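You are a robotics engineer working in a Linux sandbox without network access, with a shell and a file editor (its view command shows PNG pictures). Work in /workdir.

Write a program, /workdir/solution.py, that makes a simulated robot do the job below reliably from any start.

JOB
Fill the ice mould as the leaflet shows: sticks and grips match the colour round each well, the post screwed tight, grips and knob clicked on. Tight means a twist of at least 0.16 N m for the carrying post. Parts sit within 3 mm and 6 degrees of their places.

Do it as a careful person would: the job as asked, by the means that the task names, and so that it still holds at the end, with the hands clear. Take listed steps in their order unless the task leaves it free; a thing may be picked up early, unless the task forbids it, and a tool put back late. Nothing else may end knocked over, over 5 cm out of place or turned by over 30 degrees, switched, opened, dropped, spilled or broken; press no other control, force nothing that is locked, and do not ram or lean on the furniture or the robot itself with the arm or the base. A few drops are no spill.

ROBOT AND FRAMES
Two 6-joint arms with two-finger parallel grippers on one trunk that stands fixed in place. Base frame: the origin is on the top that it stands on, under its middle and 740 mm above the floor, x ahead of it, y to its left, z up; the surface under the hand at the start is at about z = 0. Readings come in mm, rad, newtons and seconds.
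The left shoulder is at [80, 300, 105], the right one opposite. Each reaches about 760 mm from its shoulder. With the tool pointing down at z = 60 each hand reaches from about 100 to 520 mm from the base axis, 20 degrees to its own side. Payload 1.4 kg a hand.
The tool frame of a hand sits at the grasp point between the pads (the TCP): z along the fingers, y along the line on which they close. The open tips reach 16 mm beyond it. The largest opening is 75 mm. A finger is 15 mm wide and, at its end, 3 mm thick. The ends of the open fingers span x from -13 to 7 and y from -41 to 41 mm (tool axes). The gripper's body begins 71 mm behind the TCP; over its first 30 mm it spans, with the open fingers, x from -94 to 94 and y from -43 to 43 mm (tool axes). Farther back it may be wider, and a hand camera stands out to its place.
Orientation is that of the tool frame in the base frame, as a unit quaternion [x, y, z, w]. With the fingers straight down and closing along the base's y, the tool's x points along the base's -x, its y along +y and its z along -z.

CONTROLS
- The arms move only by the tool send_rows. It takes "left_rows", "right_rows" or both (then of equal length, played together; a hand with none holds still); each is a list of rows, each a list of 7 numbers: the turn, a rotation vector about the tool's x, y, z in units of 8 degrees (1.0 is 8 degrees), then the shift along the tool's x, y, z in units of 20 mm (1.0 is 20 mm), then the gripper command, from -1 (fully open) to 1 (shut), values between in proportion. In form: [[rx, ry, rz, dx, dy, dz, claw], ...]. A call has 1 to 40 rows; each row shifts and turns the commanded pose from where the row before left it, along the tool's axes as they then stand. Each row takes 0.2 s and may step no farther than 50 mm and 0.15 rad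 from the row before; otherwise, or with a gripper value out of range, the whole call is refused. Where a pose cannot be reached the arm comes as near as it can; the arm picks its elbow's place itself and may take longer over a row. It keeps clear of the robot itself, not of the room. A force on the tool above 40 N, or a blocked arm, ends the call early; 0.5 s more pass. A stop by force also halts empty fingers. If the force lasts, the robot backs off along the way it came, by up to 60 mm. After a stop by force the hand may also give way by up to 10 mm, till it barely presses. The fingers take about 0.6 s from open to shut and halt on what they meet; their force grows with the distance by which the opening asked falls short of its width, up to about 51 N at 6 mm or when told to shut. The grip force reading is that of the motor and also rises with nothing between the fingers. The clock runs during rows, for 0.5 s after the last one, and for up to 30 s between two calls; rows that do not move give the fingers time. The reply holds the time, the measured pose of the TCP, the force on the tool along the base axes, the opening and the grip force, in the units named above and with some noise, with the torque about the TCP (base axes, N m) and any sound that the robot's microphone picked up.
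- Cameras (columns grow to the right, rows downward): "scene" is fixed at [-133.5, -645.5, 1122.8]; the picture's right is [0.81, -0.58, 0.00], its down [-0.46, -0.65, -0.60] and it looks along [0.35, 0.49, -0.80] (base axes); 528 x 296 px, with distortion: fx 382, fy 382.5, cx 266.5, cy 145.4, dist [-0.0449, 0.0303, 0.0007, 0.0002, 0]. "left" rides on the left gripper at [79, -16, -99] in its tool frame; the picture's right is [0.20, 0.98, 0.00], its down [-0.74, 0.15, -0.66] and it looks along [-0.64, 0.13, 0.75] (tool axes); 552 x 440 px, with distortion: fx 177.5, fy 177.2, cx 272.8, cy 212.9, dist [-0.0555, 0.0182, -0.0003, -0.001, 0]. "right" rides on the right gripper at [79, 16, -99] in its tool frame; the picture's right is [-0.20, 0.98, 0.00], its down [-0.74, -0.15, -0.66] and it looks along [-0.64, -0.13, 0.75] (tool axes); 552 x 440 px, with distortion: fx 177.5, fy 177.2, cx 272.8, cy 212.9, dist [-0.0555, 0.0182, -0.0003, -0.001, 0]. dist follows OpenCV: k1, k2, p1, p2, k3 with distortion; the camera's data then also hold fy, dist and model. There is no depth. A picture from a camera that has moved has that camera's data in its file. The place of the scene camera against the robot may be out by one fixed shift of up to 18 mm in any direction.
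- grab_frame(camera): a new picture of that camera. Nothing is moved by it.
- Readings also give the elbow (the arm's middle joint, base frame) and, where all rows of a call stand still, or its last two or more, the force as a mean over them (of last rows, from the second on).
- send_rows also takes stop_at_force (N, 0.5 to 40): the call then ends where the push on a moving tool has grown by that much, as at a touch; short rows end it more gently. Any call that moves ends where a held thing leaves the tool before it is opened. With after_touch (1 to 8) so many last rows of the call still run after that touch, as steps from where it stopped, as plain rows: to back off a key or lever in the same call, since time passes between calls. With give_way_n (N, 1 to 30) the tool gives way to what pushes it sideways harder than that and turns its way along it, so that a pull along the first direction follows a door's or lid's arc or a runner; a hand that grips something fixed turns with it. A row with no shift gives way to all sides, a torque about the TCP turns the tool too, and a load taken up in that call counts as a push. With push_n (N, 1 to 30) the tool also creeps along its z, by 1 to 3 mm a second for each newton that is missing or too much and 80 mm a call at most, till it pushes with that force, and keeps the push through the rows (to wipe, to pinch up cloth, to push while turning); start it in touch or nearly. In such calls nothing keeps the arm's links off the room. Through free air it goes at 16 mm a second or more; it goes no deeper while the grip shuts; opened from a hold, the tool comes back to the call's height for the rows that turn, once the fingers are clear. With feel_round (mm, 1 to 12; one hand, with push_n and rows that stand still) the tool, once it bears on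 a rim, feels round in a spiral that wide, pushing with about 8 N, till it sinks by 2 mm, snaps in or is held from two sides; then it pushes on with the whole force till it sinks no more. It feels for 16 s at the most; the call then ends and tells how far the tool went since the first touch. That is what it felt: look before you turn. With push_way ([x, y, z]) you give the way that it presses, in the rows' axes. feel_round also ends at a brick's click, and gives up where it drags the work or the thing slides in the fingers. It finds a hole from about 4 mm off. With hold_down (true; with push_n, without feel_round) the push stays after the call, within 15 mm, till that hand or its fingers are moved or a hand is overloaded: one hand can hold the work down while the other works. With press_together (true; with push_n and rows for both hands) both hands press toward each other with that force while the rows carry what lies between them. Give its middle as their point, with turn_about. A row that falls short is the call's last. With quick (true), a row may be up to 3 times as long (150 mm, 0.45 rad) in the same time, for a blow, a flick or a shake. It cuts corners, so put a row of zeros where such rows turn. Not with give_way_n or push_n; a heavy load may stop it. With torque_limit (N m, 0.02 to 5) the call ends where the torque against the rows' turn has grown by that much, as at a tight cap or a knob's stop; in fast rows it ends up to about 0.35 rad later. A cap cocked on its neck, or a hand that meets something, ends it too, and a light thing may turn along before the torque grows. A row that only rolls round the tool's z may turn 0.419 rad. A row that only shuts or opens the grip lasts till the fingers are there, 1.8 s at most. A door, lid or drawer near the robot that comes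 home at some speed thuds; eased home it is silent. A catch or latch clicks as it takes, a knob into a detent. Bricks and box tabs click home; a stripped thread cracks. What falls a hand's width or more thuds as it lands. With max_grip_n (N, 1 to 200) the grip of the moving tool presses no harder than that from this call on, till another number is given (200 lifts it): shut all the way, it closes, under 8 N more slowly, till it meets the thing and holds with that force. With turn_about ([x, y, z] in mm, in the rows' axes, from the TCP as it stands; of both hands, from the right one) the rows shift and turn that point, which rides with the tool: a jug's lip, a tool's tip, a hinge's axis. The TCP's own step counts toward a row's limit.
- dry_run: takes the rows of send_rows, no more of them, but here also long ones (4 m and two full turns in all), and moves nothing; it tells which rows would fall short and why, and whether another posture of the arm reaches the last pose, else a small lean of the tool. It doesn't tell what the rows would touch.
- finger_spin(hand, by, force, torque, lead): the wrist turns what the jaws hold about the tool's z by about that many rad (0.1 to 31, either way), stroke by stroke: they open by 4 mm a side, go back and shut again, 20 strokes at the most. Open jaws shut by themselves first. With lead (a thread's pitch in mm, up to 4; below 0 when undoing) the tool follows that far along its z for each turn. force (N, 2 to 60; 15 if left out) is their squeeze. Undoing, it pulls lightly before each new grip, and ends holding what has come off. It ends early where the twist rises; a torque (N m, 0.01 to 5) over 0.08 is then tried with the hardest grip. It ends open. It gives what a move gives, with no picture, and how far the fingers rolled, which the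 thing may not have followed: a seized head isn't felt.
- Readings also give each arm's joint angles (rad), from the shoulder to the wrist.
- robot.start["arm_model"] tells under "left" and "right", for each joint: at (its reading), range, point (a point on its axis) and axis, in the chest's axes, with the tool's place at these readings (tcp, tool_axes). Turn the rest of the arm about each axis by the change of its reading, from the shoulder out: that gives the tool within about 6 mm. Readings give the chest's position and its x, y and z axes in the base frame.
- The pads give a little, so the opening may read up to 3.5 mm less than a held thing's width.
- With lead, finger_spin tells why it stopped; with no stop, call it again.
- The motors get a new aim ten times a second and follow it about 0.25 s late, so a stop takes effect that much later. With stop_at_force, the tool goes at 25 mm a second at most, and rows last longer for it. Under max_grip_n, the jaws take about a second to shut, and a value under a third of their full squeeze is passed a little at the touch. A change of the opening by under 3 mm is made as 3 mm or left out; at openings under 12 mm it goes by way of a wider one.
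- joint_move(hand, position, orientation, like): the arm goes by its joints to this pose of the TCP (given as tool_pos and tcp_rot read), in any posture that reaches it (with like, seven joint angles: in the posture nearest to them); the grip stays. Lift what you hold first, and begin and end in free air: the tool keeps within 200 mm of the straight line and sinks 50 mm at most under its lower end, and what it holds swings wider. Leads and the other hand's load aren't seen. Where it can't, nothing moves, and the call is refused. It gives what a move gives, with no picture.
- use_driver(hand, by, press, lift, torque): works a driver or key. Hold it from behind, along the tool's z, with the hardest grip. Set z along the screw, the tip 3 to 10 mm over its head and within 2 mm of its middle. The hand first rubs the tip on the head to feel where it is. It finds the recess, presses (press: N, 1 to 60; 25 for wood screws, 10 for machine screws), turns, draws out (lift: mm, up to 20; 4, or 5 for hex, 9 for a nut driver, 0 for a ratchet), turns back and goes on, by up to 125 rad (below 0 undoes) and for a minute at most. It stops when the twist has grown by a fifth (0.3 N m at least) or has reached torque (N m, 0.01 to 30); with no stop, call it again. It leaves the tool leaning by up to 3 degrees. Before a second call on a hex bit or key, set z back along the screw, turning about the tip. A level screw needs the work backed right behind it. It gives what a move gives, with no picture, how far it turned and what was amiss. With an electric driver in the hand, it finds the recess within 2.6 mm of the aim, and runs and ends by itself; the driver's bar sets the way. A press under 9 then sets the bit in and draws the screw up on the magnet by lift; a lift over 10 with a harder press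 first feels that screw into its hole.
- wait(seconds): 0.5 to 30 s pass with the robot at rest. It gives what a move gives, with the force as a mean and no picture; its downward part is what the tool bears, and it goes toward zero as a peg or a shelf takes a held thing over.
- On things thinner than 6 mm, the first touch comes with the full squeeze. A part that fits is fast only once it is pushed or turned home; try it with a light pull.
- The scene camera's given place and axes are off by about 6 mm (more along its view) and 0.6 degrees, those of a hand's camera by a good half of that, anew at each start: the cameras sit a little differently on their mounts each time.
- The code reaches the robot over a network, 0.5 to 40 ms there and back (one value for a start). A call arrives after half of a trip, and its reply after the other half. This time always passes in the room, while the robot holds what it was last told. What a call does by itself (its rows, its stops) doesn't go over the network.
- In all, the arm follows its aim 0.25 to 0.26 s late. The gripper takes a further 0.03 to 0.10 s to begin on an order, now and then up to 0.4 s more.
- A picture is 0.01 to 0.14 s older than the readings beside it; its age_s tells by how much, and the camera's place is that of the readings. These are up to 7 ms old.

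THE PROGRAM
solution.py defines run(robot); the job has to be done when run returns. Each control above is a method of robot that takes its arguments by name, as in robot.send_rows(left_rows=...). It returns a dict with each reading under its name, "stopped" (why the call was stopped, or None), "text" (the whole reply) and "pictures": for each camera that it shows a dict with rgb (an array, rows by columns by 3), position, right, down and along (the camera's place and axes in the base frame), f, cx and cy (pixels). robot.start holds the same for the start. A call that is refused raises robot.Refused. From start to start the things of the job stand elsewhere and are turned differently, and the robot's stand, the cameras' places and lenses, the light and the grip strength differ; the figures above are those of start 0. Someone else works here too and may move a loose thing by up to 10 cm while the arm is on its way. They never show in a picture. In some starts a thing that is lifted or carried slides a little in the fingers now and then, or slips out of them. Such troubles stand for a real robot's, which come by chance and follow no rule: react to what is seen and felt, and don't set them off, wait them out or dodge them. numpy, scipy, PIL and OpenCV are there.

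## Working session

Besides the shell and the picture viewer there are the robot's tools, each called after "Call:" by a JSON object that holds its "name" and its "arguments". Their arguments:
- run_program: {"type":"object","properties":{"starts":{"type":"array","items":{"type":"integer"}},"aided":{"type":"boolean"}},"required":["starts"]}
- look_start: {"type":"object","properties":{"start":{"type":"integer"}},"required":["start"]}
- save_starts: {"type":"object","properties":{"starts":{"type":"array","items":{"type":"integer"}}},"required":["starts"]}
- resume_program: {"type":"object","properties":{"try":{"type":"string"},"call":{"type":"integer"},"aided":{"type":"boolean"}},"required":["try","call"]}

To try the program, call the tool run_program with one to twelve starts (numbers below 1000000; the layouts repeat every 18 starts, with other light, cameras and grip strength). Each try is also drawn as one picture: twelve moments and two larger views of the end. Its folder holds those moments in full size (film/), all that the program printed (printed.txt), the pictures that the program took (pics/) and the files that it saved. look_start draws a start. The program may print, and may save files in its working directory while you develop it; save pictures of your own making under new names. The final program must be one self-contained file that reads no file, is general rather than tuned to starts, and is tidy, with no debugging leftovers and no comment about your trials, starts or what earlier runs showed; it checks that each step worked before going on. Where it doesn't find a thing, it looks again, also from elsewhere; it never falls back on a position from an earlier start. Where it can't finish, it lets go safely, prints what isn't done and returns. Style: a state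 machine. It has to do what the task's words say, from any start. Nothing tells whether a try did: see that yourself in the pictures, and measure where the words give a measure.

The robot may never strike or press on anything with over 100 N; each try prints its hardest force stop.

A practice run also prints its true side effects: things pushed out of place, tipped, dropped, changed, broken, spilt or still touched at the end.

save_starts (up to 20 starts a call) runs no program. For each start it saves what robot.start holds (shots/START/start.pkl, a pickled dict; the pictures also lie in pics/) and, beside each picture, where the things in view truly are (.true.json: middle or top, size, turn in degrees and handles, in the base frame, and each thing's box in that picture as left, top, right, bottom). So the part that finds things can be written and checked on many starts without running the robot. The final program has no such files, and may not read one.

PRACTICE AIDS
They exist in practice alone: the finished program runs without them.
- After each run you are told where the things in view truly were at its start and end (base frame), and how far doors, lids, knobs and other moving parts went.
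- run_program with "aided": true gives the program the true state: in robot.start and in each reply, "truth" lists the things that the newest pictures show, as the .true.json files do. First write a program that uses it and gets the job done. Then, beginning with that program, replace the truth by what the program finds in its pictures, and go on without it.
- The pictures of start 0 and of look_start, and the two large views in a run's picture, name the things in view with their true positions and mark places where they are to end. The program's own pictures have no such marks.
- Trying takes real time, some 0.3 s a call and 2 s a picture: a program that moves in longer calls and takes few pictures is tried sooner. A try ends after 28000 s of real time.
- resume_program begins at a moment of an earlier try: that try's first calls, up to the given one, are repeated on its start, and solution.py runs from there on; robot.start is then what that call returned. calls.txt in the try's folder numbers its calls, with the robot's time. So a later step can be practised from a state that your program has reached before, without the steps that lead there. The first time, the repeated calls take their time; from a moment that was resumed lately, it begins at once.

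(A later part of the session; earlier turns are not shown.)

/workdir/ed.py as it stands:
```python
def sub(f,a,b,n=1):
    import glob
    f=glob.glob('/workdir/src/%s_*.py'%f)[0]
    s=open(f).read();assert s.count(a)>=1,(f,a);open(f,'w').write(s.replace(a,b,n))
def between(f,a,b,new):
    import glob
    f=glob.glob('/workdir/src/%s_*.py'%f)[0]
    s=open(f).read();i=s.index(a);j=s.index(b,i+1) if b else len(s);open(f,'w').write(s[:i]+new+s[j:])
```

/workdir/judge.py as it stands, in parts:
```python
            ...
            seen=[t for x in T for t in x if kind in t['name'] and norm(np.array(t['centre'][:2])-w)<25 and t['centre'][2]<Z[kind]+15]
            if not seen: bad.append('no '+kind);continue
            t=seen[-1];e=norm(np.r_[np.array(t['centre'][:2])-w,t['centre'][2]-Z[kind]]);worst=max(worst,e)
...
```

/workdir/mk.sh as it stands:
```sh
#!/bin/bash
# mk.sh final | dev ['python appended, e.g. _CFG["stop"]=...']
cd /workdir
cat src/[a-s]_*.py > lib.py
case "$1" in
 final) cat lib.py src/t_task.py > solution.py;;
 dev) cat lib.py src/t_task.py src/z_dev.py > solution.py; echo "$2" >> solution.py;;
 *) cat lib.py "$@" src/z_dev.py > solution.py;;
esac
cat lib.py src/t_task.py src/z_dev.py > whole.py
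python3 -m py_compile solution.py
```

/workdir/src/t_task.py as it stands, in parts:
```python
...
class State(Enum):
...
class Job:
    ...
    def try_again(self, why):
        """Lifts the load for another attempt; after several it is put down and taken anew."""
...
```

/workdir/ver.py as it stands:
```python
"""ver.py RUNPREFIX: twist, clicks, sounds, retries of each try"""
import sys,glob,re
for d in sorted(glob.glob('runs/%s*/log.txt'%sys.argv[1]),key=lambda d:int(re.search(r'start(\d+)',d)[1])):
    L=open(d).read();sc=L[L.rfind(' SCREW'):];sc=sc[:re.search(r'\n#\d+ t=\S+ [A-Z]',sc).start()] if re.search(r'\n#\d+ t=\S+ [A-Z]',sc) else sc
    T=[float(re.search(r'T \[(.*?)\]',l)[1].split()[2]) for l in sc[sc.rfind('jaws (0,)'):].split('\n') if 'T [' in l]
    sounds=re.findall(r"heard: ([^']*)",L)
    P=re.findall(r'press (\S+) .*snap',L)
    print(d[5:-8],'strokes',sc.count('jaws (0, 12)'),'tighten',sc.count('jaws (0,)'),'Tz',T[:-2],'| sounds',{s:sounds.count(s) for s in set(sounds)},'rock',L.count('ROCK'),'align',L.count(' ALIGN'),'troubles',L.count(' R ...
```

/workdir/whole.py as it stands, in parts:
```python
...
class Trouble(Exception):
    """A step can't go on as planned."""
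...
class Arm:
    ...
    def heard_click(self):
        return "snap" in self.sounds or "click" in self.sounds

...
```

```bash
cd /workdir && export OMP_NUM_THREADS=1; python3 - <<'E'
from ed import sub
sub('t','''        return State.RELEASE if arm.heard_click() or self.attempts > 3 else self.try_again("doesn't click")
''','''        if arm.heard_click() or self.attempts > 3:
            return State.RELEASE
        if not pushed:
            raise Trouble("the %s arm can't push from this pose" % arm.side)
        return self.try_again("doesn't click")
''')
E
diff -r src_046 src | grep -v "^diff" | head -220; ./mk.sh dev '_CFG["resume"]=("046_start146",728);_CFG["stop"]=lambda j,s:len(j.table.filled)>=18 and s is State.CHOOSE and not j.unchecked or j.troubles>9'; grep -c "" runs/049_start146/log.txt
```

```text
60a61,63
>     def leans(self):
>         return not self.lies() and norm(self.axis[:2]) > 0.1
> 
209a213,222
> 
> 
> def leaning_fits(view, part, others):
>     """The fits of a part that has tipped over in its collar, one way or another."""
>     fits = []
>     for way in level(np.arange(8) * np.pi / 4):
>         guess = Part(part.kind, part.colour, part.foot, UP + 0.17 * way)
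>         turns = [[*np.cross(turn, guess.middle() - guess.foot), *turn] for turn in 0.05 * np.eye(3)[:2]]
>         fits.append(Fit(view, guess, np.c_[standing(1.5, 1.0), np.transpose(turns)], others, COLLAR[part.kind], (7, 5, 3, 2)))
>     return [fit for fit in fits if fit.part.leans()]
96a97,98
>             if not reply["stopped"]:
>                 self.resync()
116c116,118
<     return merit if clearance > 1.5 and merit > to_beat and arm.allows(pose) else -np.inf
---
>     if clearance < 1.5 or merit <= to_beat or not arm.allows(pose) or (pressing and not arm.allows(arm.pose(q + lead))):
>         return -np.inf
>     return merit
87c87
<         """The part's fit at its known place, or else a good one close by."""
---
>         """The part's fit at its known place, or else a far better one: close by, or leaning in its collar."""
89,93c89,96
<         if fit.agreed < 0.5 and fit.shown > 0.4:
<             starts = np.vstack([10 * k * level(np.arange(6 * k) * np.pi / (3 * k)) for k in (1, 2)])
<             near = max((self.refit(view, part, start=start) for start in starts), key=lambda fit: fit.agreed * (fit.shown > 0.5))
<             fit = near if near.shown > 0.5 and near.agreed > 0.68 else fit
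<         return fit
---
>         if fit.agreed > 0.6 or fit.shown < 0.4:
>             return fit
>         starts = np.vstack([10 * k * level(np.arange(6 * k) * np.pi / (3 * k)) for k in (1, 2)])
>         others = [self.refit(view, part, start=start) for start in starts]
>         if part.kind in COLLAR and not part.lies():
>             others += leaning_fits(view, part, self.solids(part))
>         others = [other for other in others if other.shown > 0.5 and other.agreed > max(0.68, fit.agreed + 0.2)]
>         return max([fit, *others], key=lambda fit: fit.agreed)
4c4
< CLUTCH_GRIP = 12          # N: slips on the post before its thread can come to harm
---
> LIGHT_GRIP = 12           # N: slips on the post before its thread can come to harm
22a23
>     STRAIGHTEN = auto()
45,46c46,47
<         self.block_lost, self.lost_at, self.searches, self.views = False, None, 0, []
<         self.troubles, self.patience, self.resets, self.unchecked, self.unclicked = 0, 0, 0, None, []
---
>         self.block_lost, self.lost_at, self.searches, self.views, self.leaning = False, None, 0, [], None
>         self.troubles, self.overcome, self.patience, self.resets, self.unchecked, self.clicked = 0, 0, 0, 0, None, {}
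121a123,126
>     def over_spot(self):
>         """Whether the load is right over the spot that it came from, or is to be stood on."""
>         return norm((self.arm.pose()(self.arm.load.foot) - self.spot)[:2]) < 8
> 
133,135c138,142
<         """Notes where to look for a load that has left the fingers: on its site, if it was right over that."""
<         table, site = self.table, self.move.site
<         if not (site and self.frame and norm(self.load_offset()[:2]) < 15):
---
>         """Notes where to look for a load that has left the fingers: in its collar or on its site, if it was right over that."""
>         table, site, load = self.table, self.move.site, self.arm.load
>         if load.kind in COLLAR and self.over_spot():
>             table.loose.append(Part(load.kind, load.colour, self.spot))
>         elif not (site and self.frame and norm(self.load_offset()[:2]) < 15):
181c188
<         self.move = next_move(table, self.arms, LIKED_LEANS[self.troubles % len(LIKED_LEANS)])
---
>         self.move = next_move(table, self.arms, LIKED_LEANS[(self.troubles - self.overcome) % len(LIKED_LEANS)])
291a299,301
>         if fit.part.leans():
>             self.leaning = fit.part
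>             return State.STRAIGHTEN
313a324,333
>     def straighten(self):
>         """Takes a part that leans in its collar lightly by its top, and sets it upright."""
>         arm, part, grasp = self.arm, self.leaning, self.move.grasp
>         top = grasp.shifted(part.foot + HANDLING[part.kind].grasp * part.axis - grasp(PAD))
>         arm.move(top.shifted(HOVER * UP), top)
>         arm.jaws(0, LIGHT_GRIP)
>         arm.move(grasp, speed=6, free=False)
>         arm.jaws(HANDLING[part.kind].opening)
>         raise Trouble("the %s leaned in its collar, and has to be looked at anew" % part)
> 
363,367c383,387
<         if not arm.heard_click():
<             if self.attempts < 4:
<                 return self.try_again("doesn't click")
<             self.unclicked.append(self.move.site)
<         return State.RELEASE
---
>         if arm.heard_click() or self.attempts > 3:
>             return State.RELEASE
>         if not pushed:
>             raise Trouble("the %s arm can't push from this pose" % arm.side)
>         return self.try_again("doesn't click")
372a393
>         self.clicked[self.move.site] = arm.heard_click()
395a417
>         self.overcome = self.troubles
453c475
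<                 if arm.pose().p[2] - start.p[2] + depth > 3.5:
---
>                 if arm.pose().p[2] - start.p[2] + depth > 7:
456c478,479
<         self.table.loose.append(Part(part.kind, part.colour, [*part.foot[:2], self.spot[2]], part.axis if part.lies() else UP))
---
>         foot = self.spot if self.over_spot() else [*part.foot[:2], self.spot[2]]
>         self.table.loose.append(Part(part.kind, part.colour, foot, part.axis if part.lies() else UP))
484c507
<             arm.jaws(0, CLUTCH_GRIP)
---
>             arm.jaws(0, LIGHT_GRIP)
522c545
<         over_spot = norm((arm.pose()(arm.load.foot) - self.spot)[:2]) < 8
---
>         over_spot = self.over_spot()
538c561,562
<         undone += ["the %s wasn't heard to click" % self.table.seated(site) for site in self.unclicked]
---
>         undone += ["the %s wasn't heard to click" % self.table.seated(site) for site in self.table.filled
>                    if site.kind in CLICKING and not self.clicked[site]]
70a71,72
>         f2=_sys._getframe(2)
>         if f2.f_code.co_name=='seek' and f2.f_lineno!=f2.f_code.co_firstlineno+2: return
102c104
<             if st is State.PICK: print('      load',s.arm.load.foot,s.arm.load.axis)
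---
>             if st is State.PICK and s.arm.load: print('      load',s.arm.load.foot,s.arm.load.axis)
118c120
<     for k,v in dict(spot=job.move.part.foot if job.move.part else None,unchecked=None,views=[],patience=job.troubles+3).items(): job.__dict__.setdefault(k,v)
---
>     for k,v in dict(spot=job.move.part.foot if job.move.part else None,unchecked=None,views=[],overcome=0,leaning=None,clicked={s:True for s in job.table.filled},patience=job.troubles+3).items(): job.__dict__.setdefault(k,v)
73
```

Call:
{"name": "resume_program", "arguments": {"try": "046_start146", "call": 728, "aided": true}}

```text
start 146: the program ran to its end; ended at 864 s after 79 calls; force stops 0; side effects: none; picture: runs/050_start146/film.png
truly, at the start (base frame, mm): freezer block middle [255.0, -143.0, 22.0], turned -86.0 degrees; mould tube middle [162.0, 185.0, 29.0], turned -90.0 degrees; cucumber stick middle [297.0, 35.0, 34.0], turned -90.0 degrees; mould tube middle [162.0, 110.0, 29.0], turned -90.0 degrees; carrot stick middle [297.0, 185.0, 34.0], turned -90.0 degrees; mould tube middle [162.0, 35.0, 29.0], turned -90.0 degrees; beetroot stick middle [357.0, 110.0, 34.0], turned -90.0 degrees; mould tube middle [222.0, 185.0, 29.0], turned -90.0 degrees; cucumber stick middle [357.0, 185.0, 34.0], turned -90.0 degrees; mould tube middle [222.0, 110.0, 29.0], turned -90.0 degrees; carrot stick middle [357.0, 35.0, 34.0], turned -90.0 degrees; mould tube middle [222.0, 35.0, 29.0], turned -90.0 degrees; beetroot stick middle [297.0, 110.0, 34.0], turned -90.0 degrees; carrying post middle [345.0, -384.0, 61.0], turned -92.0 degrees; carrying knob middle [342.0, -479.0, 20.0], turned -92.0 degrees; green grip middle [224.0, -430.0, 29.0], turned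 -92.0 degrees
truly, at the end (base frame, mm): freezer block middle [255.0, -143.0, 22.0], turned -86.0 degrees; mould tube middle [202.0, -179.0, 35.0], turned -126.0 degrees; cucumber stick middle [251.0, -80.0, 44.0], turned -104.0 degrees; mould tube middle [308.0, -107.0, 35.0], turned -169.0 degrees; carrot stick middle [313.0, -171.0, 44.0], turned -172.0 degrees; mould tube middle [260.0, -207.0, 35.0], turned -106.0 degrees; mould tube middle [313.0, -170.0, 35.0], turned 148.0 degrees; cucumber stick middle [259.0, -208.0, 44.0], turned -118.0 degrees; mould tube middle [198.0, -115.0, 35.0], turned -98.0 degrees; carrot stick middle [197.0, -116.0, 44.0], turned -118.0 degrees; mould tube middle [251.0, -79.0, 35.0], turned -94.0 degrees; beetroot stick middle [202.0, -180.0, 44.0], turned -119.0 degrees; carrying post middle [255.0, -143.0, 85.0], turned -14.0 degrees; carrying knob middle [342.0, -479.0, 20.0], turned -92.0 degrees; green grip middle [260.0, -207.0, 76.0], turned -27.0 degrees; orange grip middle [198.0, -115.0, 76.0], turned 14.0 degrees
CLICK: the right arm can't push from this pose
real 116 s, cpu 3 s, 807 calls, sim 864 s
```

```bash
cd /workdir && cut -c1-170 runs/050_start146/log.txt | head -70
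```

```text
#728 t=0 CLICK 
   #729 send_rows: None ["right hand out of reach, approached as far as the arm can: row 3 (row 3: the arm would meet the robot's body; short by 13.0 mm and 0.052 rad)"]
      #731 press 0 [-0.24  0.09  0.12] F [ 0.8 -0.9  1.3] T [-0.02  0.05  0.07] 
CLICK: the right arm can't push from this pose
#731 t=820 RECOVER 
      #732 follow* err [-0.28 -0.26 -0.76] rot 2 F [-2.  -2.3 -5.3] T [ 0.11 -0.08 -0.03] gap 16.1
      #733 follow* err [-0.62 -0.48 -0.54] rot 1 F [-1.1 -4.1 -4.1] T [ 0.09 -0.07  0.01] gap 16.1
#734 t=822 CARRY 
#752 t=826 ALIGN 
      #753 sight dblock [ 1.57 -0.77  0.4 ] tilt [-1. -3.] offset [-3.29 -0.61 61.31] true-seen [-0.47 -0.64 -1.76] tilt 0
      #755 sight dblock [-0.75 -0.04 -0.51] tilt [ 3. -1.] offset [ 2.01  0.95 49.12] true-seen [-1.09 -0.86 -1.78] tilt 1
      #757 sight dblock [ 0.04  0.06 -0.27] tilt [ 3. -2.] offset [ 0.09  0.99 48.87] true-seen [-0.4  -0.68 -0.83] tilt 0
#757 t=829 LOWER 
      #758 follow* err [-0.43  0.22  0.3 ] rot 4 F [2.1 3.1 2.6] T [-0.09  0.09  0.08] gap 16.1
      #759 sight dblock [ 0.16 -0.28 -0.26] tilt [ 4. -1.] offset [-0.27  1.14 26.29] true-seen [-1.09 -1.04 -1.27] tilt 1
      #760 follow* err [0.25 0.33 0.87] rot 6 F [-2.8  1.8  5.5] T [-0.13  0.1  -0.1 ] gap 16.1
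#760 t=832 CLICK 
   #761 send_rows: None ['heard: snap']
      #761 press 20.0 [-3.03 -4.64 -7.19] F [ 1.7  0.9 21. ] T [ 0.04 -0.16  0.02] snap
      #762 press 0 [-2.09  0.64 -0.84] F [ 2.2 -1.3 -1.1] T [0.04 0.05 0.06] snap
#762 t=835 RELEASE 
      #763 jaws (32,) gap 32.1 moved [-0.51  0.96  0.08] F [ 1.7  0.  -1.5] T [ 0.   -0.01  0.07]
      #764 follow* err [ 0.22 -0.92  0.72] rot 2 F [-1.5 -4.6 -4.6] T [ 0.11 -0.04 -0.03] gap 32.1
#764 t=837 CHECK 
      #765 sight dblock [-1.18  0.92 -0.3 ] tilt [4. 1.] 
      fit[check] orange grip shown 1.00 agreed 0.90 moved [0.38 0.54 3.34]
      TRUE orange grip [0.17 0.06 1.1 ] z 51.0 tilt 0
#776 t=837 PICK right green grip at [ 221.68 -430.54    3.63] -> Site(kind='grip', well=5) merit 18 lean 22
      fit[pick] green grip shown 1.00 agreed 0.92 moved [ 0.74 -0.96  0.33]
      fit[pick] green grip shown 0.84 agreed 0.89 moved [ 0.38 -0.42  0.4 ]
      #782 jaws (0,) gap 16.1 moved [ 0.35  0.1  -0.07] F [-2.3  1.1  4.2] T [-0.02  0.19 -0.06]
      #783 follow* err [-0.4   0.31 -0.08] rot 3 F [ 0.5 -0.8 -3.4] T [-0.09 -0.11 -0.02] gap 16.1
      load moved along 0.5 across -0.1 y -0.2 pivot 0.0
      load [14.83 -0.21 51.85] [-0.37 -0.   -0.93]
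#784 t=847 CARRY 
#794 t=852 ALIGN 
      #795 sight dblock [ 1.08 -2.66  0.21] tilt [2. 1.] offset [-2.15  0.98 61.62] true-seen [-1.07 -1.38 -0.91] tilt 1
      #797 sight dblock [ 0.37  0.59 -0.02] tilt [ 1. -1.] offset [-0.17 -0.11 48.58] true-seen [-1.28 -0.38 -0.47] tilt 1
      #799 sight dblock [-0.51  0.02  0.16] tilt [ 1. -1.] offset [-0.58  0.55 49.13] true-seen [-1.2  -1.17 -0.21] tilt 0
#799 t=855 LOWER 
      #800 follow* err [-0.03 -0.25 -0.63] rot 2 F [2.6 3.4 3.5] T [-0.12  0.1  -0.07] gap 16.1
      #801 sight dblock [ 0.23 -0.22  0.17] tilt [2. 1.] offset [ 0.77  0.44 25.24] true-seen [-1.37 -0.54 -0.45] tilt 1
      #802 follow* err [ 0.75 -0.29  0.21] rot 4 F [1.5 3.3 3.6] T [-0.08  0.11 -0.09] gap 16.1
#802 t=858 CLICK 
   #803 send_rows: None ['heard: snap']
      #803 press 20.0 [-3.01 -2.58 -6.17] F [ 3.   1.4 19.4] T [-0.07 -0.17  0.04] snap
      #804 press 0 [-0.29 -0.06 -1.64] F [0.9 1.3 1.6] T [-0.02  0.02 -0.09] snap
#804 t=861 RELEASE 
      #805 jaws (32,) gap 32.1 moved [ 0.1  -0.21  0.  ] F [0.5 1.7 0. ] T [ 0.02  0.01 -0.02]
      #806 follow* err [-0.79 -0.5   0.63] rot 2 F [-4.6 -1.  -5.1] T [ 0.04 -0.12  0.  ] gap 32.1
#806 t=864 CHECK 
      #807 sight dblock [ 0.26 -0.7  -0.11] tilt [1. 1.] 
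      fit[check] green grip shown 1.00 agreed 0.87 moved [0.91 0.1  1.19]
      TRUE green grip [ 0.55 -0.47  1.04] z 51.0 tilt 0
```

```bash
cd /workdir && cp -r src src_050 && ./mk.sh dev '_CFG["stop"]=lambda j,s:j.robot.t>1600 or j.troubles>12'
```

```text
(no output)
```

Call:
{"name": "run_program", "arguments": {"starts": [169,170,171,172,173,174,175,176,178,181,182,200], "aided": true}}

```text
start 169: the program ran to its end; ended at 928 s after 756 calls; force stops 0; side effects: none; picture: runs/051_start169/film.png
truly, at the start (base frame, mm): freezer block middle [356.0, -84.0, 22.0], turned -86.0 degrees; mould tube middle [264.0, 246.0, 29.0], turned -93.0 degrees; cucumber stick middle [391.0, 90.0, 34.0], turned -93.0 degrees; mould tube middle [260.0, 171.0, 29.0], turned -93.0 degrees; carrot stick middle [398.0, 239.0, 34.0], turned -93.0 degrees; mould tube middle [256.0, 96.0, 29.0], turned -93.0 degrees; beetroot stick middle [455.0, 162.0, 34.0], turned -93.0 degrees; mould tube middle [323.0, 243.0, 29.0], turned -93.0 degrees; cucumber stick middle [458.0, 237.0, 34.0], turned -93.0 degrees; mould tube middle [320.0, 168.0, 29.0], turned -93.0 degrees; carrot stick middle [451.0, 87.0, 34.0], turned -93.0 degrees; mould tube middle [316.0, 93.0, 29.0], turned -93.0 degrees; beetroot stick middle [395.0, 165.0, 34.0], turned -93.0 degrees; carrying post middle [443.0, -292.0, 61.0], turned -93.0 degrees; carrying knob middle [438.0, -387.0, 20.0], turned -93.0 degrees; green grip middle [320.0, -336.0, 29.0], turned -93.0 degrees
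truly, at the end (base frame, mm): freezer block middle [356.0, -84.0, 22.0], turned -86.0 degrees; mould tube middle [360.0, -148.0, 35.0], turned -96.0 degrees; cucumber stick middle [360.0, -147.0, 44.0], turned -70.0 degrees; mould tube middle [409.0, -48.0, 35.0], turned -171.0 degrees; carrot stick middle [414.0, -114.0, 44.0], turned -177.0 degrees; mould tube middle [413.0, -112.0, 35.0], turned 165.0 degrees; beetroot stick middle [303.0, -121.0, 44.0], turned -136.0 degrees; mould tube middle [302.0, -120.0, 35.0], turned -74.0 degrees; cucumber stick middle [351.0, -20.0, 44.0], turned -133.0 degrees; mould tube middle [351.0, -20.0, 35.0], turned -149.0 degrees; carrot stick middle [299.0, -56.0, 44.0], turned -121.0 degrees; mould tube middle [298.0, -56.0, 35.0], turned -83.0 degrees; beetroot stick middle [409.0, -49.0, 44.0], turned -121.0 degrees; carrying post middle [356.0, -84.0, 85.0], turned -67.0 degrees; carrying knob middle [356.0, -84.0, 144.0], turned -44.0 degrees; green grip middle [360.0, -148.0, 76.0], turned -58.0 degrees
The mould is filled.
real 1659 s, cpu 55 s, 756 calls, sim 928 s

start 170: the program ran to its end; ended at 948 s after 771 calls; force stops 0; side effects: none; picture: runs/051_start170/film.png
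truly, at the start (base frame, mm): freezer block middle [393.0, -128.0, 22.0], turned -89.0 degrees; mould tube middle [262.0, 185.0, 29.0], turned -90.0 degrees; cucumber stick middle [397.0, 35.0, 34.0], turned -90.0 degrees; mould tube middle [262.0, 110.0, 29.0], turned -90.0 degrees; carrot stick middle [397.0, 185.0, 34.0], turned -90.0 degrees; mould tube middle [262.0, 35.0, 29.0], turned -90.0 degrees; beetroot stick middle [457.0, 110.0, 34.0], turned -90.0 degrees; mould tube middle [322.0, 185.0, 29.0], turned -90.0 degrees; cucumber stick middle [457.0, 185.0, 34.0], turned -90.0 degrees; mould tube middle [322.0, 110.0, 29.0], turned -90.0 degrees; carrot stick middle [457.0, 35.0, 34.0], turned -90.0 degrees; mould tube middle [322.0, 35.0, 29.0], turned -90.0 degrees; beetroot stick middle [397.0, 110.0, 34.0], turned -90.0 degrees; carrying post middle [442.0, -358.0, 61.0], turned -86.0 degrees; carrying knob middle [448.0, -453.0, 20.0], turned -86.0 degrees; green grip middle [325.0, -416.0, 29.0], turned -86.0 degrees
truly, at the end (base frame, mm): freezer block middle [393.0, -128.0, 22.0], turned -89.0 degrees; mould tube middle [448.0, -94.0, 35.0], turned -157.0 degrees; cucumber stick middle [392.0, -64.0, 44.0], turned -103.0 degrees; mould tube middle [338.0, -162.0, 35.0], turned -54.0 degrees; carrot stick middle [336.0, -97.0, 44.0], turned -126.0 degrees; mould tube middle [449.0, -158.0, 35.0], turned -149.0 degrees; beetroot stick middle [337.0, -162.0, 44.0], turned -124.0 degrees; mould tube middle [392.0, -64.0, 35.0], turned -174.0 degrees; cucumber stick middle [393.0, -191.0, 44.0], turned -125.0 degrees; mould tube middle [337.0, -97.0, 35.0], turned -89.0 degrees; carrot stick middle [450.0, -157.0, 44.0], turned -76.0 degrees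; mould tube middle [394.0, -192.0, 35.0], turned -159.0 degrees; beetroot stick middle [449.0, -93.0, 44.0], turned -101.0 degrees; carrying post middle [393.0, -128.0, 85.0], turned -40.0 degrees; carrying knob middle [393.0, -128.0, 144.0], turned -37.0 degrees; green grip middle [394.0, -192.0, 76.0], turned -44.0 degrees
PICK: the tube stands a little aside
The mould is filled.
real 1692 s, cpu 55 s, 771 calls, sim 948 s

start 171: the program ran to its end; ended at 819 s after 676 calls; force stops 0; side effects: none; picture: runs/051_start171/film.png
truly, at the start (base frame, mm): freezer block middle [305.0, -55.0, 22.0], turned -90.0 degrees; mould tube middle [209.0, 288.0, 29.0], turned -94.0 degrees; cucumber stick middle [334.0, 130.0, 34.0], turned -94.0 degrees; carrot stick middle [344.0, 279.0, 34.0], turned -94.0 degrees; mould tube middle [200.0, 138.0, 29.0], turned -94.0 degrees; beetroot stick middle [399.0, 201.0, 34.0], turned -94.0 degrees; mould tube middle [269.0, 284.0, 29.0], turned -94.0 degrees; cucumber stick middle [404.0, 276.0, 34.0], turned -94.0 degrees; carrot stick middle [394.0, 126.0, 34.0], turned -94.0 degrees; mould tube middle [260.0, 135.0, 29.0], turned -94.0 degrees; beetroot stick middle [339.0, 205.0, 34.0], turned -94.0 degrees; carrying post middle [402.0, -268.0, 61.0], turned -88.0 degrees; carrying knob middle [404.0, -363.0, 20.0], turned -88.0 degrees; green grip middle [283.0, -321.0, 29.0], turned -88.0 degrees; orange grip middle [225.0, -398.0, 29.0], turned -88.0 degrees; purple grip middle [221.0, -248.0, 29.0], turned -88.0 degrees
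truly, at the end (base frame, mm): freezer block middle [305.0, -55.0, 22.0], turned -90.0 degrees; mould tube middle [360.0, -87.0, 35.0], turned -142.0 degrees; cucumber stick middle [305.0, -120.0, 44.0], turned -137.0 degrees; mould tube middle [304.0, -119.0, 35.0], turned -158.0 degrees; carrot stick middle [361.0, -87.0, 44.0], turned -144.0 degrees; mould tube middle [249.0, -87.0, 35.0], turned -44.0 degrees; beetroot stick middle [248.0, -87.0, 44.0], turned -142.0 degrees; mould tube middle [361.0, -23.0, 35.0], turned -85.0 degrees; cucumber stick middle [307.0, 9.0, 44.0], turned -139.0 degrees; mould tube middle [305.0, 9.0, 35.0], turned -157.0 degrees; carrot stick middle [250.0, -22.0, 44.0], turned -124.0 degrees; mould tube middle [250.0, -22.0, 35.0], turned -85.0 degrees; beetroot stick middle [362.0, -24.0, 44.0], turned -128.0 degrees; carrying post middle [305.0, -55.0, 85.0], turned -43.0 degrees; carrying knob middle [305.0, -55.0, 144.0], turned -33.0 degrees; green grip middle [304.0, -119.0, 76.0], turned -46.0 degrees
PICK: the orange grip isn't where it was
The mould is filled.
real 1533 s, cpu 49 s, 676 calls, sim 819 s

start 172: the program ran to its end; ended at 784 s after 639 calls; force stops 0; side effects: none; picture: runs/051_start172/film.png
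truly, at the start (base frame, mm): freezer block middle [301.0, 11.0, 22.0], turned -97.0 degrees; mould tube middle [212.0, 335.0, 29.0], turned -90.0 degrees; cucumber stick middle [347.0, 185.0, 34.0], turned -90.0 degrees; mould tube middle [212.0, 260.0, 29.0], turned -90.0 degrees; carrot stick middle [347.0, 335.0, 34.0], turned -90.0 degrees; mould tube middle [212.0, 185.0, 29.0], turned -90.0 degrees; beetroot stick middle [407.0, 260.0, 34.0], turned -90.0 degrees; mould tube middle [272.0, 335.0, 29.0], turned -90.0 degrees; cucumber stick middle [407.0, 335.0, 34.0], turned -90.0 degrees; mould tube middle [272.0, 260.0, 29.0], turned -90.0 degrees; carrot stick middle [407.0, 185.0, 34.0], turned -90.0 degrees; mould tube middle [272.0, 185.0, 29.0], turned -90.0 degrees; beetroot stick middle [347.0, 260.0, 34.0], turned -90.0 degrees; carrying post middle [389.0, -223.0, 61.0], turned -83.0 degrees; carrying knob middle [400.0, -318.0, 20.0], turned -83.0 degrees; green grip middle [276.0, -287.0, 29.0], turned -83.0 degrees
truly, at the end (base frame, mm): freezer block middle [301.0, 11.0, 22.0], turned -97.0 degrees; mould tube middle [352.0, -28.0, 35.0], turned -156.0 degrees; cucumber stick middle [294.0, -54.0, 44.0], turned -145.0 degrees; mould tube middle [293.0, -53.0, 35.0], turned -177.0 degrees; carrot stick middle [353.0, -28.0, 44.0], turned -159.0 degrees; mould tube middle [360.0, 36.0, 35.0], turned -67.0 degrees; beetroot stick middle [242.0, -14.0, 44.0], turned -145.0 degrees; mould tube middle [242.0, -14.0, 35.0], turned -106.0 degrees; cucumber stick middle [309.0, 75.0, 44.0], turned -138.0 degrees; mould tube middle [309.0, 75.0, 35.0], turned -170.0 degrees; carrot stick middle [251.0, 49.0, 44.0], turned -125.0 degrees;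 mould tube middle [250.0, 50.0, 35.0], turned -115.0 degrees; beetroot stick middle [361.0, 35.0, 44.0], turned -136.0 degrees; carrying post middle [301.0, 11.0, 85.0], turned -36.0 degrees; carrying knob middle [301.0, 11.0, 144.0], turned -27.0 degrees; green grip middle [293.0, -53.0, 76.0], turned -25.0 degrees
The mould is filled.
real 1407 s, cpu 43 s, 639 calls, sim 784 s

start 173: the program ran to its end; ended at 819 s after 666 calls; force stops 0; side effects: none; picture: runs/051_start173/film.png
truly, at the start (base frame, mm): freezer block middle [313.0, -59.0, 22.0], turned -84.0 degrees; mould tube middle [212.0, 285.0, 29.0], turned -90.0 degrees; cucumber stick middle [347.0, 135.0, 34.0], turned -90.0 degrees; mould tube middle [212.0, 210.0, 29.0], turned -90.0 degrees; carrot stick middle [347.0, 285.0, 34.0], turned -90.0 degrees; mould tube middle [212.0, 135.0, 29.0], turned -90.0 degrees; beetroot stick middle [407.0, 210.0, 34.0], turned -90.0 degrees; mould tube middle [272.0, 285.0, 29.0], turned -90.0 degrees; cucumber stick middle [407.0, 285.0, 34.0], turned -90.0 degrees; mould tube middle [272.0, 210.0, 29.0], turned -90.0 degrees; carrot stick middle [407.0, 135.0, 34.0], turned -90.0 degrees; mould tube middle [272.0, 135.0, 29.0], turned -90.0 degrees; beetroot stick middle [347.0, 210.0, 34.0], turned -90.0 degrees; carrying post middle [391.0, -266.0, 61.0], turned -89.0 degrees; carrying knob middle [393.0, -361.0, 20.0], turned -89.0 degrees; green grip middle [272.0, -318.0, 29.0], turned -89.0 degrees
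truly, at the end (base frame, mm): freezer block middle [313.0, -59.0, 22.0], turned -84.0 degrees; mould tube middle [320.0, -122.0, 35.0], turned 178.0 degrees; cucumber stick middle [320.0, -123.0, 44.0], turned -124.0 degrees; mould tube middle [372.0, -85.0, 35.0], turned -124.0 degrees; carrot stick middle [372.0, -85.0, 44.0], turned -131.0 degrees; mould tube middle [365.0, -21.0, 35.0], turned -159.0 degrees; beetroot stick middle [365.0, -21.0, 44.0], turned -123.0 degrees; mould tube middle [261.0, -97.0, 35.0], turned -87.0 degrees; cucumber stick middle [306.0, 4.0, 44.0], turned -137.0 degrees; mould tube middle [255.0, -33.0, 35.0], turned -94.0 degrees; carrot stick middle [255.0, -34.0, 44.0], turned -131.0 degrees; mould tube middle [306.0, 5.0, 35.0], turned -126.0 degrees; beetroot stick middle [262.0, -98.0, 44.0], turned -137.0 degrees; carrying post middle [313.0, -59.0, 85.0], turned -65.0 degrees; carrying knob middle [313.0, -59.0, 144.0], turned -34.0 degrees; green grip middle [320.0, -122.0, 76.0], turned -35.0 degrees
The mould is filled.
real 1545 s, cpu 48 s, 666 calls, sim 819 s

start 174: the program ran to its end; ended at 846 s after 660 calls; force stops 0; side effects: none; picture: runs/051_start174/film.png
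truly, at the start (base frame, mm): freezer block middle [293.0, 8.0, 22.0], turned -86.0 degrees; mould tube middle [214.0, 358.0, 29.0], turned -93.0 degrees; cucumber stick middle [342.0, 201.0, 34.0], turned -93.0 degrees; mould tube middle [211.0, 283.0, 29.0], turned -93.0 degrees; carrot stick middle [349.0, 351.0, 34.0], turned -93.0 degrees; mould tube middle [207.0, 208.0, 29.0], turned -93.0 degrees; beetroot stick middle [405.0, 273.0, 34.0], turned -93.0 degrees; mould tube middle [274.0, 355.0, 29.0], turned -93.0 degrees; cucumber stick middle [409.0, 348.0, 34.0], turned -93.0 degrees; mould tube middle [271.0, 280.0, 29.0], turned -93.0 degrees; carrot stick middle [402.0, 199.0, 34.0], turned -93.0 degrees; mould tube middle [267.0, 205.0, 29.0], turned -93.0 degrees; beetroot stick middle [346.0, 276.0, 34.0], turned -93.0 degrees; carrying post middle [403.0, -225.0, 61.0], turned -90.0 degrees; carrying knob middle [403.0, -320.0, 20.0], turned -90.0 degrees; green grip middle [283.0, -275.0, 29.0], turned -90.0 degrees
truly, at the end (base frame, mm): freezer block middle [293.0, 8.0, 22.0], turned -86.0 degrees; mould tube middle [297.0, -55.0, 35.0], turned 138.0 degrees; cucumber stick middle [297.0, -56.0, 44.0], turned -137.0 degrees; mould tube middle [350.0, -19.0, 35.0], turned -135.0 degrees; carrot stick middle [350.0, -20.0, 44.0], turned -158.0 degrees; mould tube middle [345.0, 44.0, 35.0], turned 141.0 degrees; beetroot stick middle [240.0, -28.0, 44.0], turned -148.0 degrees; mould tube middle [288.0, 72.0, 35.0], turned 162.0 degrees; cucumber stick middle [288.0, 71.0, 44.0], turned -146.0 degrees; mould tube middle [240.0, -27.0, 35.0], turned -82.0 degrees; carrot stick middle [235.0, 35.0, 44.0], turned -133.0 degrees; mould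 tube middle [235.0, 36.0, 35.0], turned -105.0 degrees; beetroot stick middle [346.0, 45.0, 44.0], turned -143.0 degrees; carrying post middle [293.0, 8.0, 85.0], turned -41.0 degrees; carrying knob middle [293.0, 8.0, 144.0], turned -32.0 degrees; green grip middle [297.0, -55.0, 76.0], turned -43.0 degrees
The mould is filled.
real 1544 s, cpu 46 s, 660 calls, sim 846 s

start 175: the program ran to its end; ended at 792 s after 664 calls; force stops 0; side effects: none; picture: runs/051_start175/film.png
truly, at the start (base frame, mm): freezer block middle [295.0, -44.0, 22.0], turned -95.0 degrees; mould tube middle [212.0, 285.0, 29.0], turned -90.0 degrees; cucumber stick middle [347.0, 135.0, 34.0], turned -90.0 degrees; carrot stick middle [347.0, 285.0, 34.0], turned -90.0 degrees; beetroot stick middle [407.0, 210.0, 34.0], turned -90.0 degrees; mould tube middle [272.0, 285.0, 29.0], turned -90.0 degrees; cucumber stick middle [407.0, 285.0, 34.0], turned -90.0 degrees; mould tube middle [272.0, 210.0, 29.0], turned -90.0 degrees; carrot stick middle [407.0, 135.0, 34.0], turned -90.0 degrees; beetroot stick middle [347.0, 210.0, 34.0], turned -90.0 degrees; carrying post middle [400.0, -259.0, 61.0], turned -95.0 degrees; carrying knob middle [391.0, -354.0, 20.0], turned -95.0 degrees; green grip middle [276.0, -297.0, 29.0], turned -95.0 degrees; orange grip middle [209.0, -366.0, 29.0], turned -95.0 degrees; purple grip middle [224.0, -217.0, 29.0], turned -95.0 degrees; green grip middle [216.0, -292.0, 29.0], turned -95.0 degrees
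truly, at the end (base frame, mm): freezer block middle [295.0, -44.0, 22.0], turned -95.0 degrees; mould tube middle [347.0, -81.0, 35.0], turned -168.0 degrees; cucumber stick middle [289.0, -107.0, 44.0], turned -132.0 degrees; mould tube middle [289.0, -107.0, 35.0], turned -152.0 degrees; carrot stick middle [348.0, -83.0, 44.0], turned -146.0 degrees; mould tube middle [237.0, -71.0, 35.0], turned -36.0 degrees; beetroot stick middle [237.0, -70.0, 44.0], turned -138.0 degrees; mould tube middle [354.0, -17.0, 35.0], turned -90.0 degrees; cucumber stick middle [301.0, 19.0, 44.0], turned -136.0 degrees; mould tube middle [301.0, 20.0, 35.0], turned -158.0 degrees; carrot stick middle [243.0, -7.0, 44.0], turned -130.0 degrees; mould tube middle [243.0, -7.0, 35.0], turned -97.0 degrees; beetroot stick middle [354.0, -18.0, 44.0], turned -132.0 degrees; carrying post middle [295.0, -44.0, 85.0], turned -61.0 degrees; carrying knob middle [295.0, -44.0, 144.0], turned -39.0 degrees; green grip middle [289.0, -107.0, 76.0], turned -49.0 degrees
The mould is filled.
real 1476 s, cpu 46 s, 664 calls, sim 792 s

start 176: the program ran to its end; ended at 1001 s after 856 calls; force stops 0; side effects: none; picture: runs/051_start176/film.png
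truly, at the start (base frame, mm): freezer block middle [369.0, -148.0, 22.0], turned -91.0 degrees; mould tube middle [262.0, 185.0, 29.0], turned -90.0 degrees; cucumber stick middle [397.0, 35.0, 34.0], turned -90.0 degrees; mould tube middle [262.0, 110.0, 29.0], turned -90.0 degrees; carrot stick middle [397.0, 185.0, 34.0], turned -90.0 degrees; mould tube middle [262.0, 35.0, 29.0], turned -90.0 degrees; beetroot stick middle [457.0, 110.0, 34.0], turned -90.0 degrees; mould tube middle [322.0, 185.0, 29.0], turned -90.0 degrees; cucumber stick middle [457.0, 185.0, 34.0], turned -90.0 degrees; mould tube middle [322.0, 110.0, 29.0], turned -90.0 degrees; carrot stick middle [457.0, 35.0, 34.0], turned -90.0 degrees; mould tube middle [322.0, 35.0, 29.0], turned -90.0 degrees; beetroot stick middle [397.0, 110.0, 34.0], turned -90.0 degrees; carrying post middle [429.0, -398.0, 61.0], turned -97.0 degrees; carrying knob middle [417.0, -492.0, 20.0], turned -97.0 degrees; green grip middle [303.0, -433.0, 29.0], turned -97.0 degrees
truly, at the end (base frame, mm): freezer block middle [369.0, -148.0, 22.0], turned -91.0 degrees; mould tube middle [370.0, -84.0, 35.0], turned 165.0 degrees; cucumber stick middle [369.0, -212.0, 44.0], turned -118.0 degrees; mould tube middle [425.0, -117.0, 35.0], turned -139.0 degrees; carrot stick middle [315.0, -116.0, 44.0], turned -131.0 degrees; mould tube middle [424.0, -181.0, 35.0], turned 172.0 degrees; beetroot stick middle [312.0, -179.0, 44.0], turned -125.0 degrees; mould tube middle [312.0, -179.0, 35.0], turned -64.0 degrees; cucumber stick middle [370.0, -85.0, 44.0], turned -123.0 degrees; mould tube middle [314.0, -115.0, 35.0], turned -94.0 degrees; carrot stick middle [425.0, -180.0, 44.0], turned -64.0 degrees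; mould tube middle [368.0, -213.0, 35.0], turned -65.0 degrees; beetroot stick middle [425.0, -119.0, 44.0], turned -120.0 degrees; carrying post middle [369.0, -148.0, 85.0], turned -62.0 degrees; carrying knob middle [369.0, -148.0, 144.0], turned -45.0 degrees; green grip middle [368.0, -213.0, 76.0], turned -54.0 degrees
PICK: the tube stands a little aside
LOWER: the tube doesn't go into place
PICK: the tube stands a little aside
PICK: the tube stands a little aside
PICK: the tube isn't where it was
CENTRE: the fingers missed the purple stick
The mould is filled.
real 1821 s, cpu 64 s, 856 calls, sim 1001 s

start 178: the program ran to its end; ended at 829 s after 623 calls; force stops 0; side effects: none; picture: runs/051_start178/film.png
truly, at the start (base frame, mm): freezer block middle [384.0, 1.0, 22.0], turned -102.0 degrees; mould tube middle [265.0, 357.0, 29.0], turned -94.0 degrees; cucumber stick middle [389.0, 199.0, 34.0], turned -94.0 degrees; mould tube middle [260.0, 283.0, 29.0], turned -94.0 degrees; carrot stick middle [399.0, 349.0, 34.0], turned -94.0 degrees; mould tube middle [255.0, 208.0, 29.0], turned -94.0 degrees; beetroot stick middle [454.0, 270.0, 34.0], turned -94.0 degrees; mould tube middle [324.0, 354.0, 29.0], turned -94.0 degrees; cucumber stick middle [459.0, 345.0, 34.0], turned -94.0 degrees; mould tube middle [320.0, 279.0, 29.0], turned -94.0 degrees; carrot stick middle [449.0, 195.0, 34.0], turned -94.0 degrees; mould tube middle [315.0, 204.0, 29.0], turned -94.0 degrees; beetroot stick middle [394.0, 274.0, 34.0], turned -94.0 degrees; carrying post middle [454.0, -214.0, 61.0], turned -89.0 degrees; carrying knob middle [455.0, -309.0, 20.0], turned -89.0 degrees; green grip middle [335.0, -265.0, 29.0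], turned -89.0 degrees
truly, at the end (base frame, mm): freezer block middle [384.0, 1.0, 22.0], turned -102.0 degrees; mould tube middle [371.0, -62.0, 35.0], turned 174.0 degrees; cucumber stick middle [372.0, -62.0, 44.0], turned -95.0 degrees; mould tube middle [432.0, -41.0, 35.0], turned -132.0 degrees; carrot stick middle [433.0, -42.0, 44.0], turned -130.0 degrees; mould tube middle [445.0, 22.0, 35.0], turned -78.0 degrees; beetroot stick middle [324.0, -20.0, 44.0], turned -140.0 degrees; mould tube middle [336.0, 44.0, 35.0], turned -153.0 degrees; cucumber stick middle [398.0, 62.0, 44.0], turned -134.0 degrees; mould tube middle [397.0, 63.0, 35.0], turned 165.0 degrees; carrot stick middle [336.0, 43.0, 44.0], turned -121.0 degrees; mould tube middle [323.0, -19.0, 35.0], turned -54.0 degrees; beetroot stick middle [445.0, 21.0, 44.0], turned -151.0 degrees; carrying post middle [384.0, 1.0, 85.0], turned -53.0 degrees; carrying knob middle [384.0, 1.0, 144.0], turned -47.0 degrees; green grip middle [371.0, -62.0, 76.0], turned -60.0 degrees
PICK: the orange grip isn't where it was
The mould is filled.
real 1494 s, cpu 46 s, 623 calls, sim 829 s

start 181: the program ran to its end; ended at 819 s after 1018 calls; force stops 0; side effects: none; picture: runs/051_start181/film.png
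truly, at the start (base frame, mm): freezer block middle [288.0, -51.0, 22.0], turned -96.0 degrees; mould tube middle [162.0, 285.0, 29.0], turned -90.0 degrees; cucumber stick middle [297.0, 135.0, 34.0], turned -90.0 degrees; mould tube middle [162.0, 210.0, 29.0], turned -90.0 degrees; carrot stick middle [297.0, 285.0, 34.0], turned -90.0 degrees; mould tube middle [162.0, 135.0, 29.0], turned -90.0 degrees; beetroot stick middle [357.0, 210.0, 34.0], turned -90.0 degrees; mould tube middle [222.0, 285.0, 29.0], turned -90.0 degrees; cucumber stick middle [357.0, 285.0, 34.0], turned -90.0 degrees; mould tube middle [222.0, 210.0, 29.0], turned -90.0 degrees; carrot stick middle [357.0, 135.0, 34.0], turned -90.0 degrees; mould tube middle [222.0, 135.0, 29.0], turned -90.0 degrees; beetroot stick middle [297.0, 210.0, 34.0], turned -90.0 degrees; carrying post middle [351.0, -287.0, 61.0], turned -93.0 degrees; carrying knob middle [346.0, -382.0, 20.0], turned -93.0 degrees; green grip middle [228.0, -331.0, 29.0], turned -93.0 degrees
truly, at the end (base frame, mm): freezer block middle [288.0, -51.0, 22.0], turned -96.0 degrees; mould tube middle [345.0, -24.0, 35.0], turned -121.0 degrees; cucumber stick middle [281.0, -114.0, 44.0], turned -129.0 degrees; mould tube middle [339.0, -87.0, 35.0], turned -106.0 degrees; mould tube middle [293.0, 13.0, 35.0], turned -142.0 degrees; beetroot stick middle [229.0, -77.0, 44.0], turned -137.0 degrees; mould tube middle [281.0, -114.0, 35.0], turned -177.0 degrees; cucumber stick middle [294.0, 12.0, 44.0], turned -136.0 degrees; mould tube middle [229.0, -76.0, 35.0], turned -73.0 degrees; carrot stick middle [236.0, -14.0, 44.0], turned -121.0 degrees; mould tube middle [235.0, -13.0, 35.0], turned -86.0 degrees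; beetroot stick middle [346.0, -25.0, 44.0], turned -130.0 degrees; carrying post middle [288.0, -51.0, 85.0], turned -50.0 degrees; carrying knob middle [288.0, -51.0, 144.0], turned -32.0 degrees; green grip middle [281.0, -114.0, 76.0], turned -25.0 degrees; orange grip middle [339.0, -87.0, 76.0], turned 9.0 degrees
The mould is filled.
real 1630 s, cpu 53 s, 1018 calls, sim 819 s

start 182: the program ran to its end; ended at 845 s after 811 calls; force stops 0; side effects: none; picture: runs/051_start182/film.png
truly, at the start (base frame, mm): freezer block middle [255.0, -143.0, 22.0], turned -86.0 degrees; mould tube middle [162.0, 185.0, 29.0], turned -90.0 degrees; cucumber stick middle [297.0, 35.0, 34.0], turned -90.0 degrees; mould tube middle [162.0, 110.0, 29.0], turned -90.0 degrees; carrot stick middle [297.0, 185.0, 34.0], turned -90.0 degrees; mould tube middle [162.0, 35.0, 29.0], turned -90.0 degrees; beetroot stick middle [357.0, 110.0, 34.0], turned -90.0 degrees; mould tube middle [222.0, 185.0, 29.0], turned -90.0 degrees; cucumber stick middle [357.0, 185.0, 34.0], turned -90.0 degrees; mould tube middle [222.0, 110.0, 29.0], turned -90.0 degrees; carrot stick middle [357.0, 35.0, 34.0], turned -90.0 degrees; mould tube middle [222.0, 35.0, 29.0], turned -90.0 degrees; beetroot stick middle [297.0, 110.0, 34.0], turned -90.0 degrees; carrying post middle [345.0, -384.0, 61.0], turned -92.0 degrees; carrying knob middle [342.0, -479.0, 20.0], turned -92.0 degrees; green grip middle [224.0, -430.0, 29.0], turned -92.0 degrees
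truly, at the end (base frame, mm): freezer block middle [255.0, -143.0, 22.0], turned -86.0 degrees; mould tube middle [203.0, -179.0, 35.0], turned -127.0 degrees; cucumber stick middle [251.0, -80.0, 44.0], turned -114.0 degrees; mould tube middle [197.0, -115.0, 35.0], turned -67.0 degrees; carrot stick middle [312.0, -172.0, 44.0], turned -172.0 degrees; mould tube middle [260.0, -207.0, 35.0], turned -92.0 degrees; beetroot stick middle [308.0, -107.0, 44.0], turned -135.0 degrees; mould tube middle [308.0, -107.0, 35.0], turned 167.0 degrees; cucumber stick middle [259.0, -208.0, 44.0], turned -118.0 degrees; mould tube middle [251.0, -79.0, 35.0], turned -124.0 degrees; carrot stick middle [199.0, -116.0, 44.0], turned -100.0 degrees; mould tube middle [313.0, -171.0, 35.0], turned 168.0 degrees; beetroot stick middle [203.0, -180.0, 44.0], turned -118.0 degrees; carrying post middle [255.0, -143.0, 85.0], turned -36.0 degrees; carrying knob middle [255.0, -143.0, 144.0], turned -20.0 degrees; green grip middle [260.0, -207.0, 76.0], turned -27.0 degrees
ALIGN: the green stick has slid in the fingers
The mould is filled.
real 1586 s, cpu 48 s, 811 calls, sim 845 s

start 200: the program ran to its end; ended at 955 s after 917 calls; force stops 0; side effects: none; picture: runs/051_start200/film.png
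truly, at the start (base frame, mm): freezer block middle [255.0, -143.0, 22.0], turned -86.0 degrees; mould tube middle [162.0, 185.0, 29.0], turned -90.0 degrees; cucumber stick middle [297.0, 35.0, 34.0], turned -90.0 degrees; mould tube middle [162.0, 110.0, 29.0], turned -90.0 degrees; carrot stick middle [297.0, 185.0, 34.0], turned -90.0 degrees; mould tube middle [162.0, 35.0, 29.0], turned -90.0 degrees; beetroot stick middle [357.0, 110.0, 34.0], turned -90.0 degrees; mould tube middle [222.0, 185.0, 29.0], turned -90.0 degrees; cucumber stick middle [357.0, 185.0, 34.0], turned -90.0 degrees; mould tube middle [222.0, 110.0, 29.0], turned -90.0 degrees; carrot stick middle [357.0, 35.0, 34.0], turned -90.0 degrees; mould tube middle [222.0, 35.0, 29.0], turned -90.0 degrees; beetroot stick middle [297.0, 110.0, 34.0], turned -90.0 degrees; carrying post middle [345.0, -384.0, 61.0], turned -92.0 degrees; carrying knob middle [342.0, -479.0, 20.0], turned -92.0 degrees; green grip middle [224.0, -430.0, 29.0], turned -92.0 degrees
truly, at the end (base frame, mm): freezer block middle [255.0, -143.0, 22.0], turned -86.0 degrees; mould tube middle [202.0, -179.0, 35.0], turned -125.0 degrees; cucumber stick middle [250.0, -79.0, 44.0], turned -105.0 degrees; mould tube middle [197.0, -116.0, 35.0], turned -69.0 degrees; carrot stick middle [314.0, -172.0, 44.0], turned -140.0 degrees; mould tube middle [260.0, -207.0, 35.0], turned -73.0 degrees; beetroot stick middle [309.0, -108.0, 44.0], turned -137.0 degrees; mould tube middle [309.0, -107.0, 35.0], turned 155.0 degrees; cucumber stick middle [261.0, -208.0, 44.0], turned -118.0 degrees; mould tube middle [251.0, -79.0, 35.0], turned -121.0 degrees; carrot stick middle [198.0, -117.0, 44.0], turned -101.0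 degrees; mould tube middle [313.0, -171.0, 35.0], turned -143.0 degrees; beetroot stick middle [202.0, -180.0, 44.0], turned -110.0 degrees; carrying post middle [255.0, -143.0, 85.0], turned -29.0 degrees; carrying knob middle [255.0, -143.0, 144.0], turned -19.0 degrees; green grip middle [260.0, -207.0, 76.0], turned -26.0 degrees
The mould is filled.
real 1748 s, cpu 63 s, 917 calls, sim 955 s
```

```bash
cd /workdir && export OMP_NUM_THREADS=1; sed -i "s/if not seen: bad.append('no '+kind);continue/if not seen: bad+=['no '+kind]*(kind!='grip');continue/" judge.py; python3 judge.py 051; python3 ver.py 051 | cut -c1-120; python3 q_net.py 051 2>&1 | tail -3
```

```text
051_start169 snaps 7 worst 2.0 [] []
051_start170 snaps 7 worst 2.3 [] []
051_start171 snaps 7 worst 2.0 [] []
051_start172 snaps 7 worst 1.7 [] []
051_start173 snaps 7 worst 1.6 [] []
051_start174 snaps 7 worst 1.2 [] []
051_start175 snaps 7 worst 2.4 [] []
051_start176 snaps 7 worst 2.0 [] []
051_start178 snaps 7 worst 1.7 [] []
051_start181 snaps 7 worst 1.8 [] []
051_start182 snaps 7 worst 1.9 [] []
051_start200 snaps 7 worst 2.1 [] []
051_start169 strokes 9 tighten 1 Tz [0.18, 0.34, 0.35, 0.4] | sounds {'snap': 7} rock 0 align 28 troubles 0 checks 28
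051_start170 strokes 9 tighten 1 Tz [0.12, 0.27, 0.38, 0.08] | sounds {'snap': 7} rock 2 align 29 troubles 1 checks 29
051_start171 strokes 10 tighten 1 Tz [0.07, 0.37, 0.34, 0.36, 0.37, 0.45] | sounds {'snap': 7} rock 5 align 22 troubles 
051_start172 strokes 8 tighten 1 Tz [0.11, 0.36] | sounds {'snap': 7} rock 0 align 23 troubles 0 checks 23
051_start173 strokes 7 tighten 1 Tz [0.12, 0.42] | sounds {'snap': 7} rock 2 align 24 troubles 0 checks 24
051_start174 strokes 9 tighten 1 Tz [0.09, 0.25, 0.34] | sounds {'snap': 7} rock 4 align 23 troubles 0 checks 23
051_start175 strokes 7 tighten 1 Tz [0.13, 0.27, 0.3, 0.31, 0.35, 0.32, 0.4] | sounds {'snap': 7} rock 1 align 24 troubl
051_start176 strokes 7 tighten 1 Tz [0.15, 0.33, 0.31, 0.4] | sounds {'snap': 7} rock 12 align 33 troubles 6 checks 28
051_start178 strokes 13 tighten 1 Tz [0.14, 0.38] | sounds {'snap': 7} rock 7 align 20 troubles 1 checks 20
051_start181 strokes 9 tighten 1 Tz [0.14, 0.37] | sounds {'snap': 7} rock 0 align 22 troubles 0 checks 22
051_start182 strokes 7 tighten 1 Tz [0.11, 0.38] | sounds {'snap': 7} rock 5 align 26 troubles 1 checks 25
051_start200 strokes 7 tighten 1 Tz [0.13, 0.29, 0.39] | sounds {'snap': 7} rock 3 align 28 troubles 0 checks 28
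change, grip heading, 2+ rocks     n  1 mean [ 0.84 -0.55] sd [0. 0.] p50/90/100 [1. 1. 1.]
end, base                          n 72 mean [ 0.3  -0.46] sd [0.72 0.86] p50/90/100 [1.05 1.91 2.45]
run means sd [0.33 0.29] within [0.71 0.58]
```

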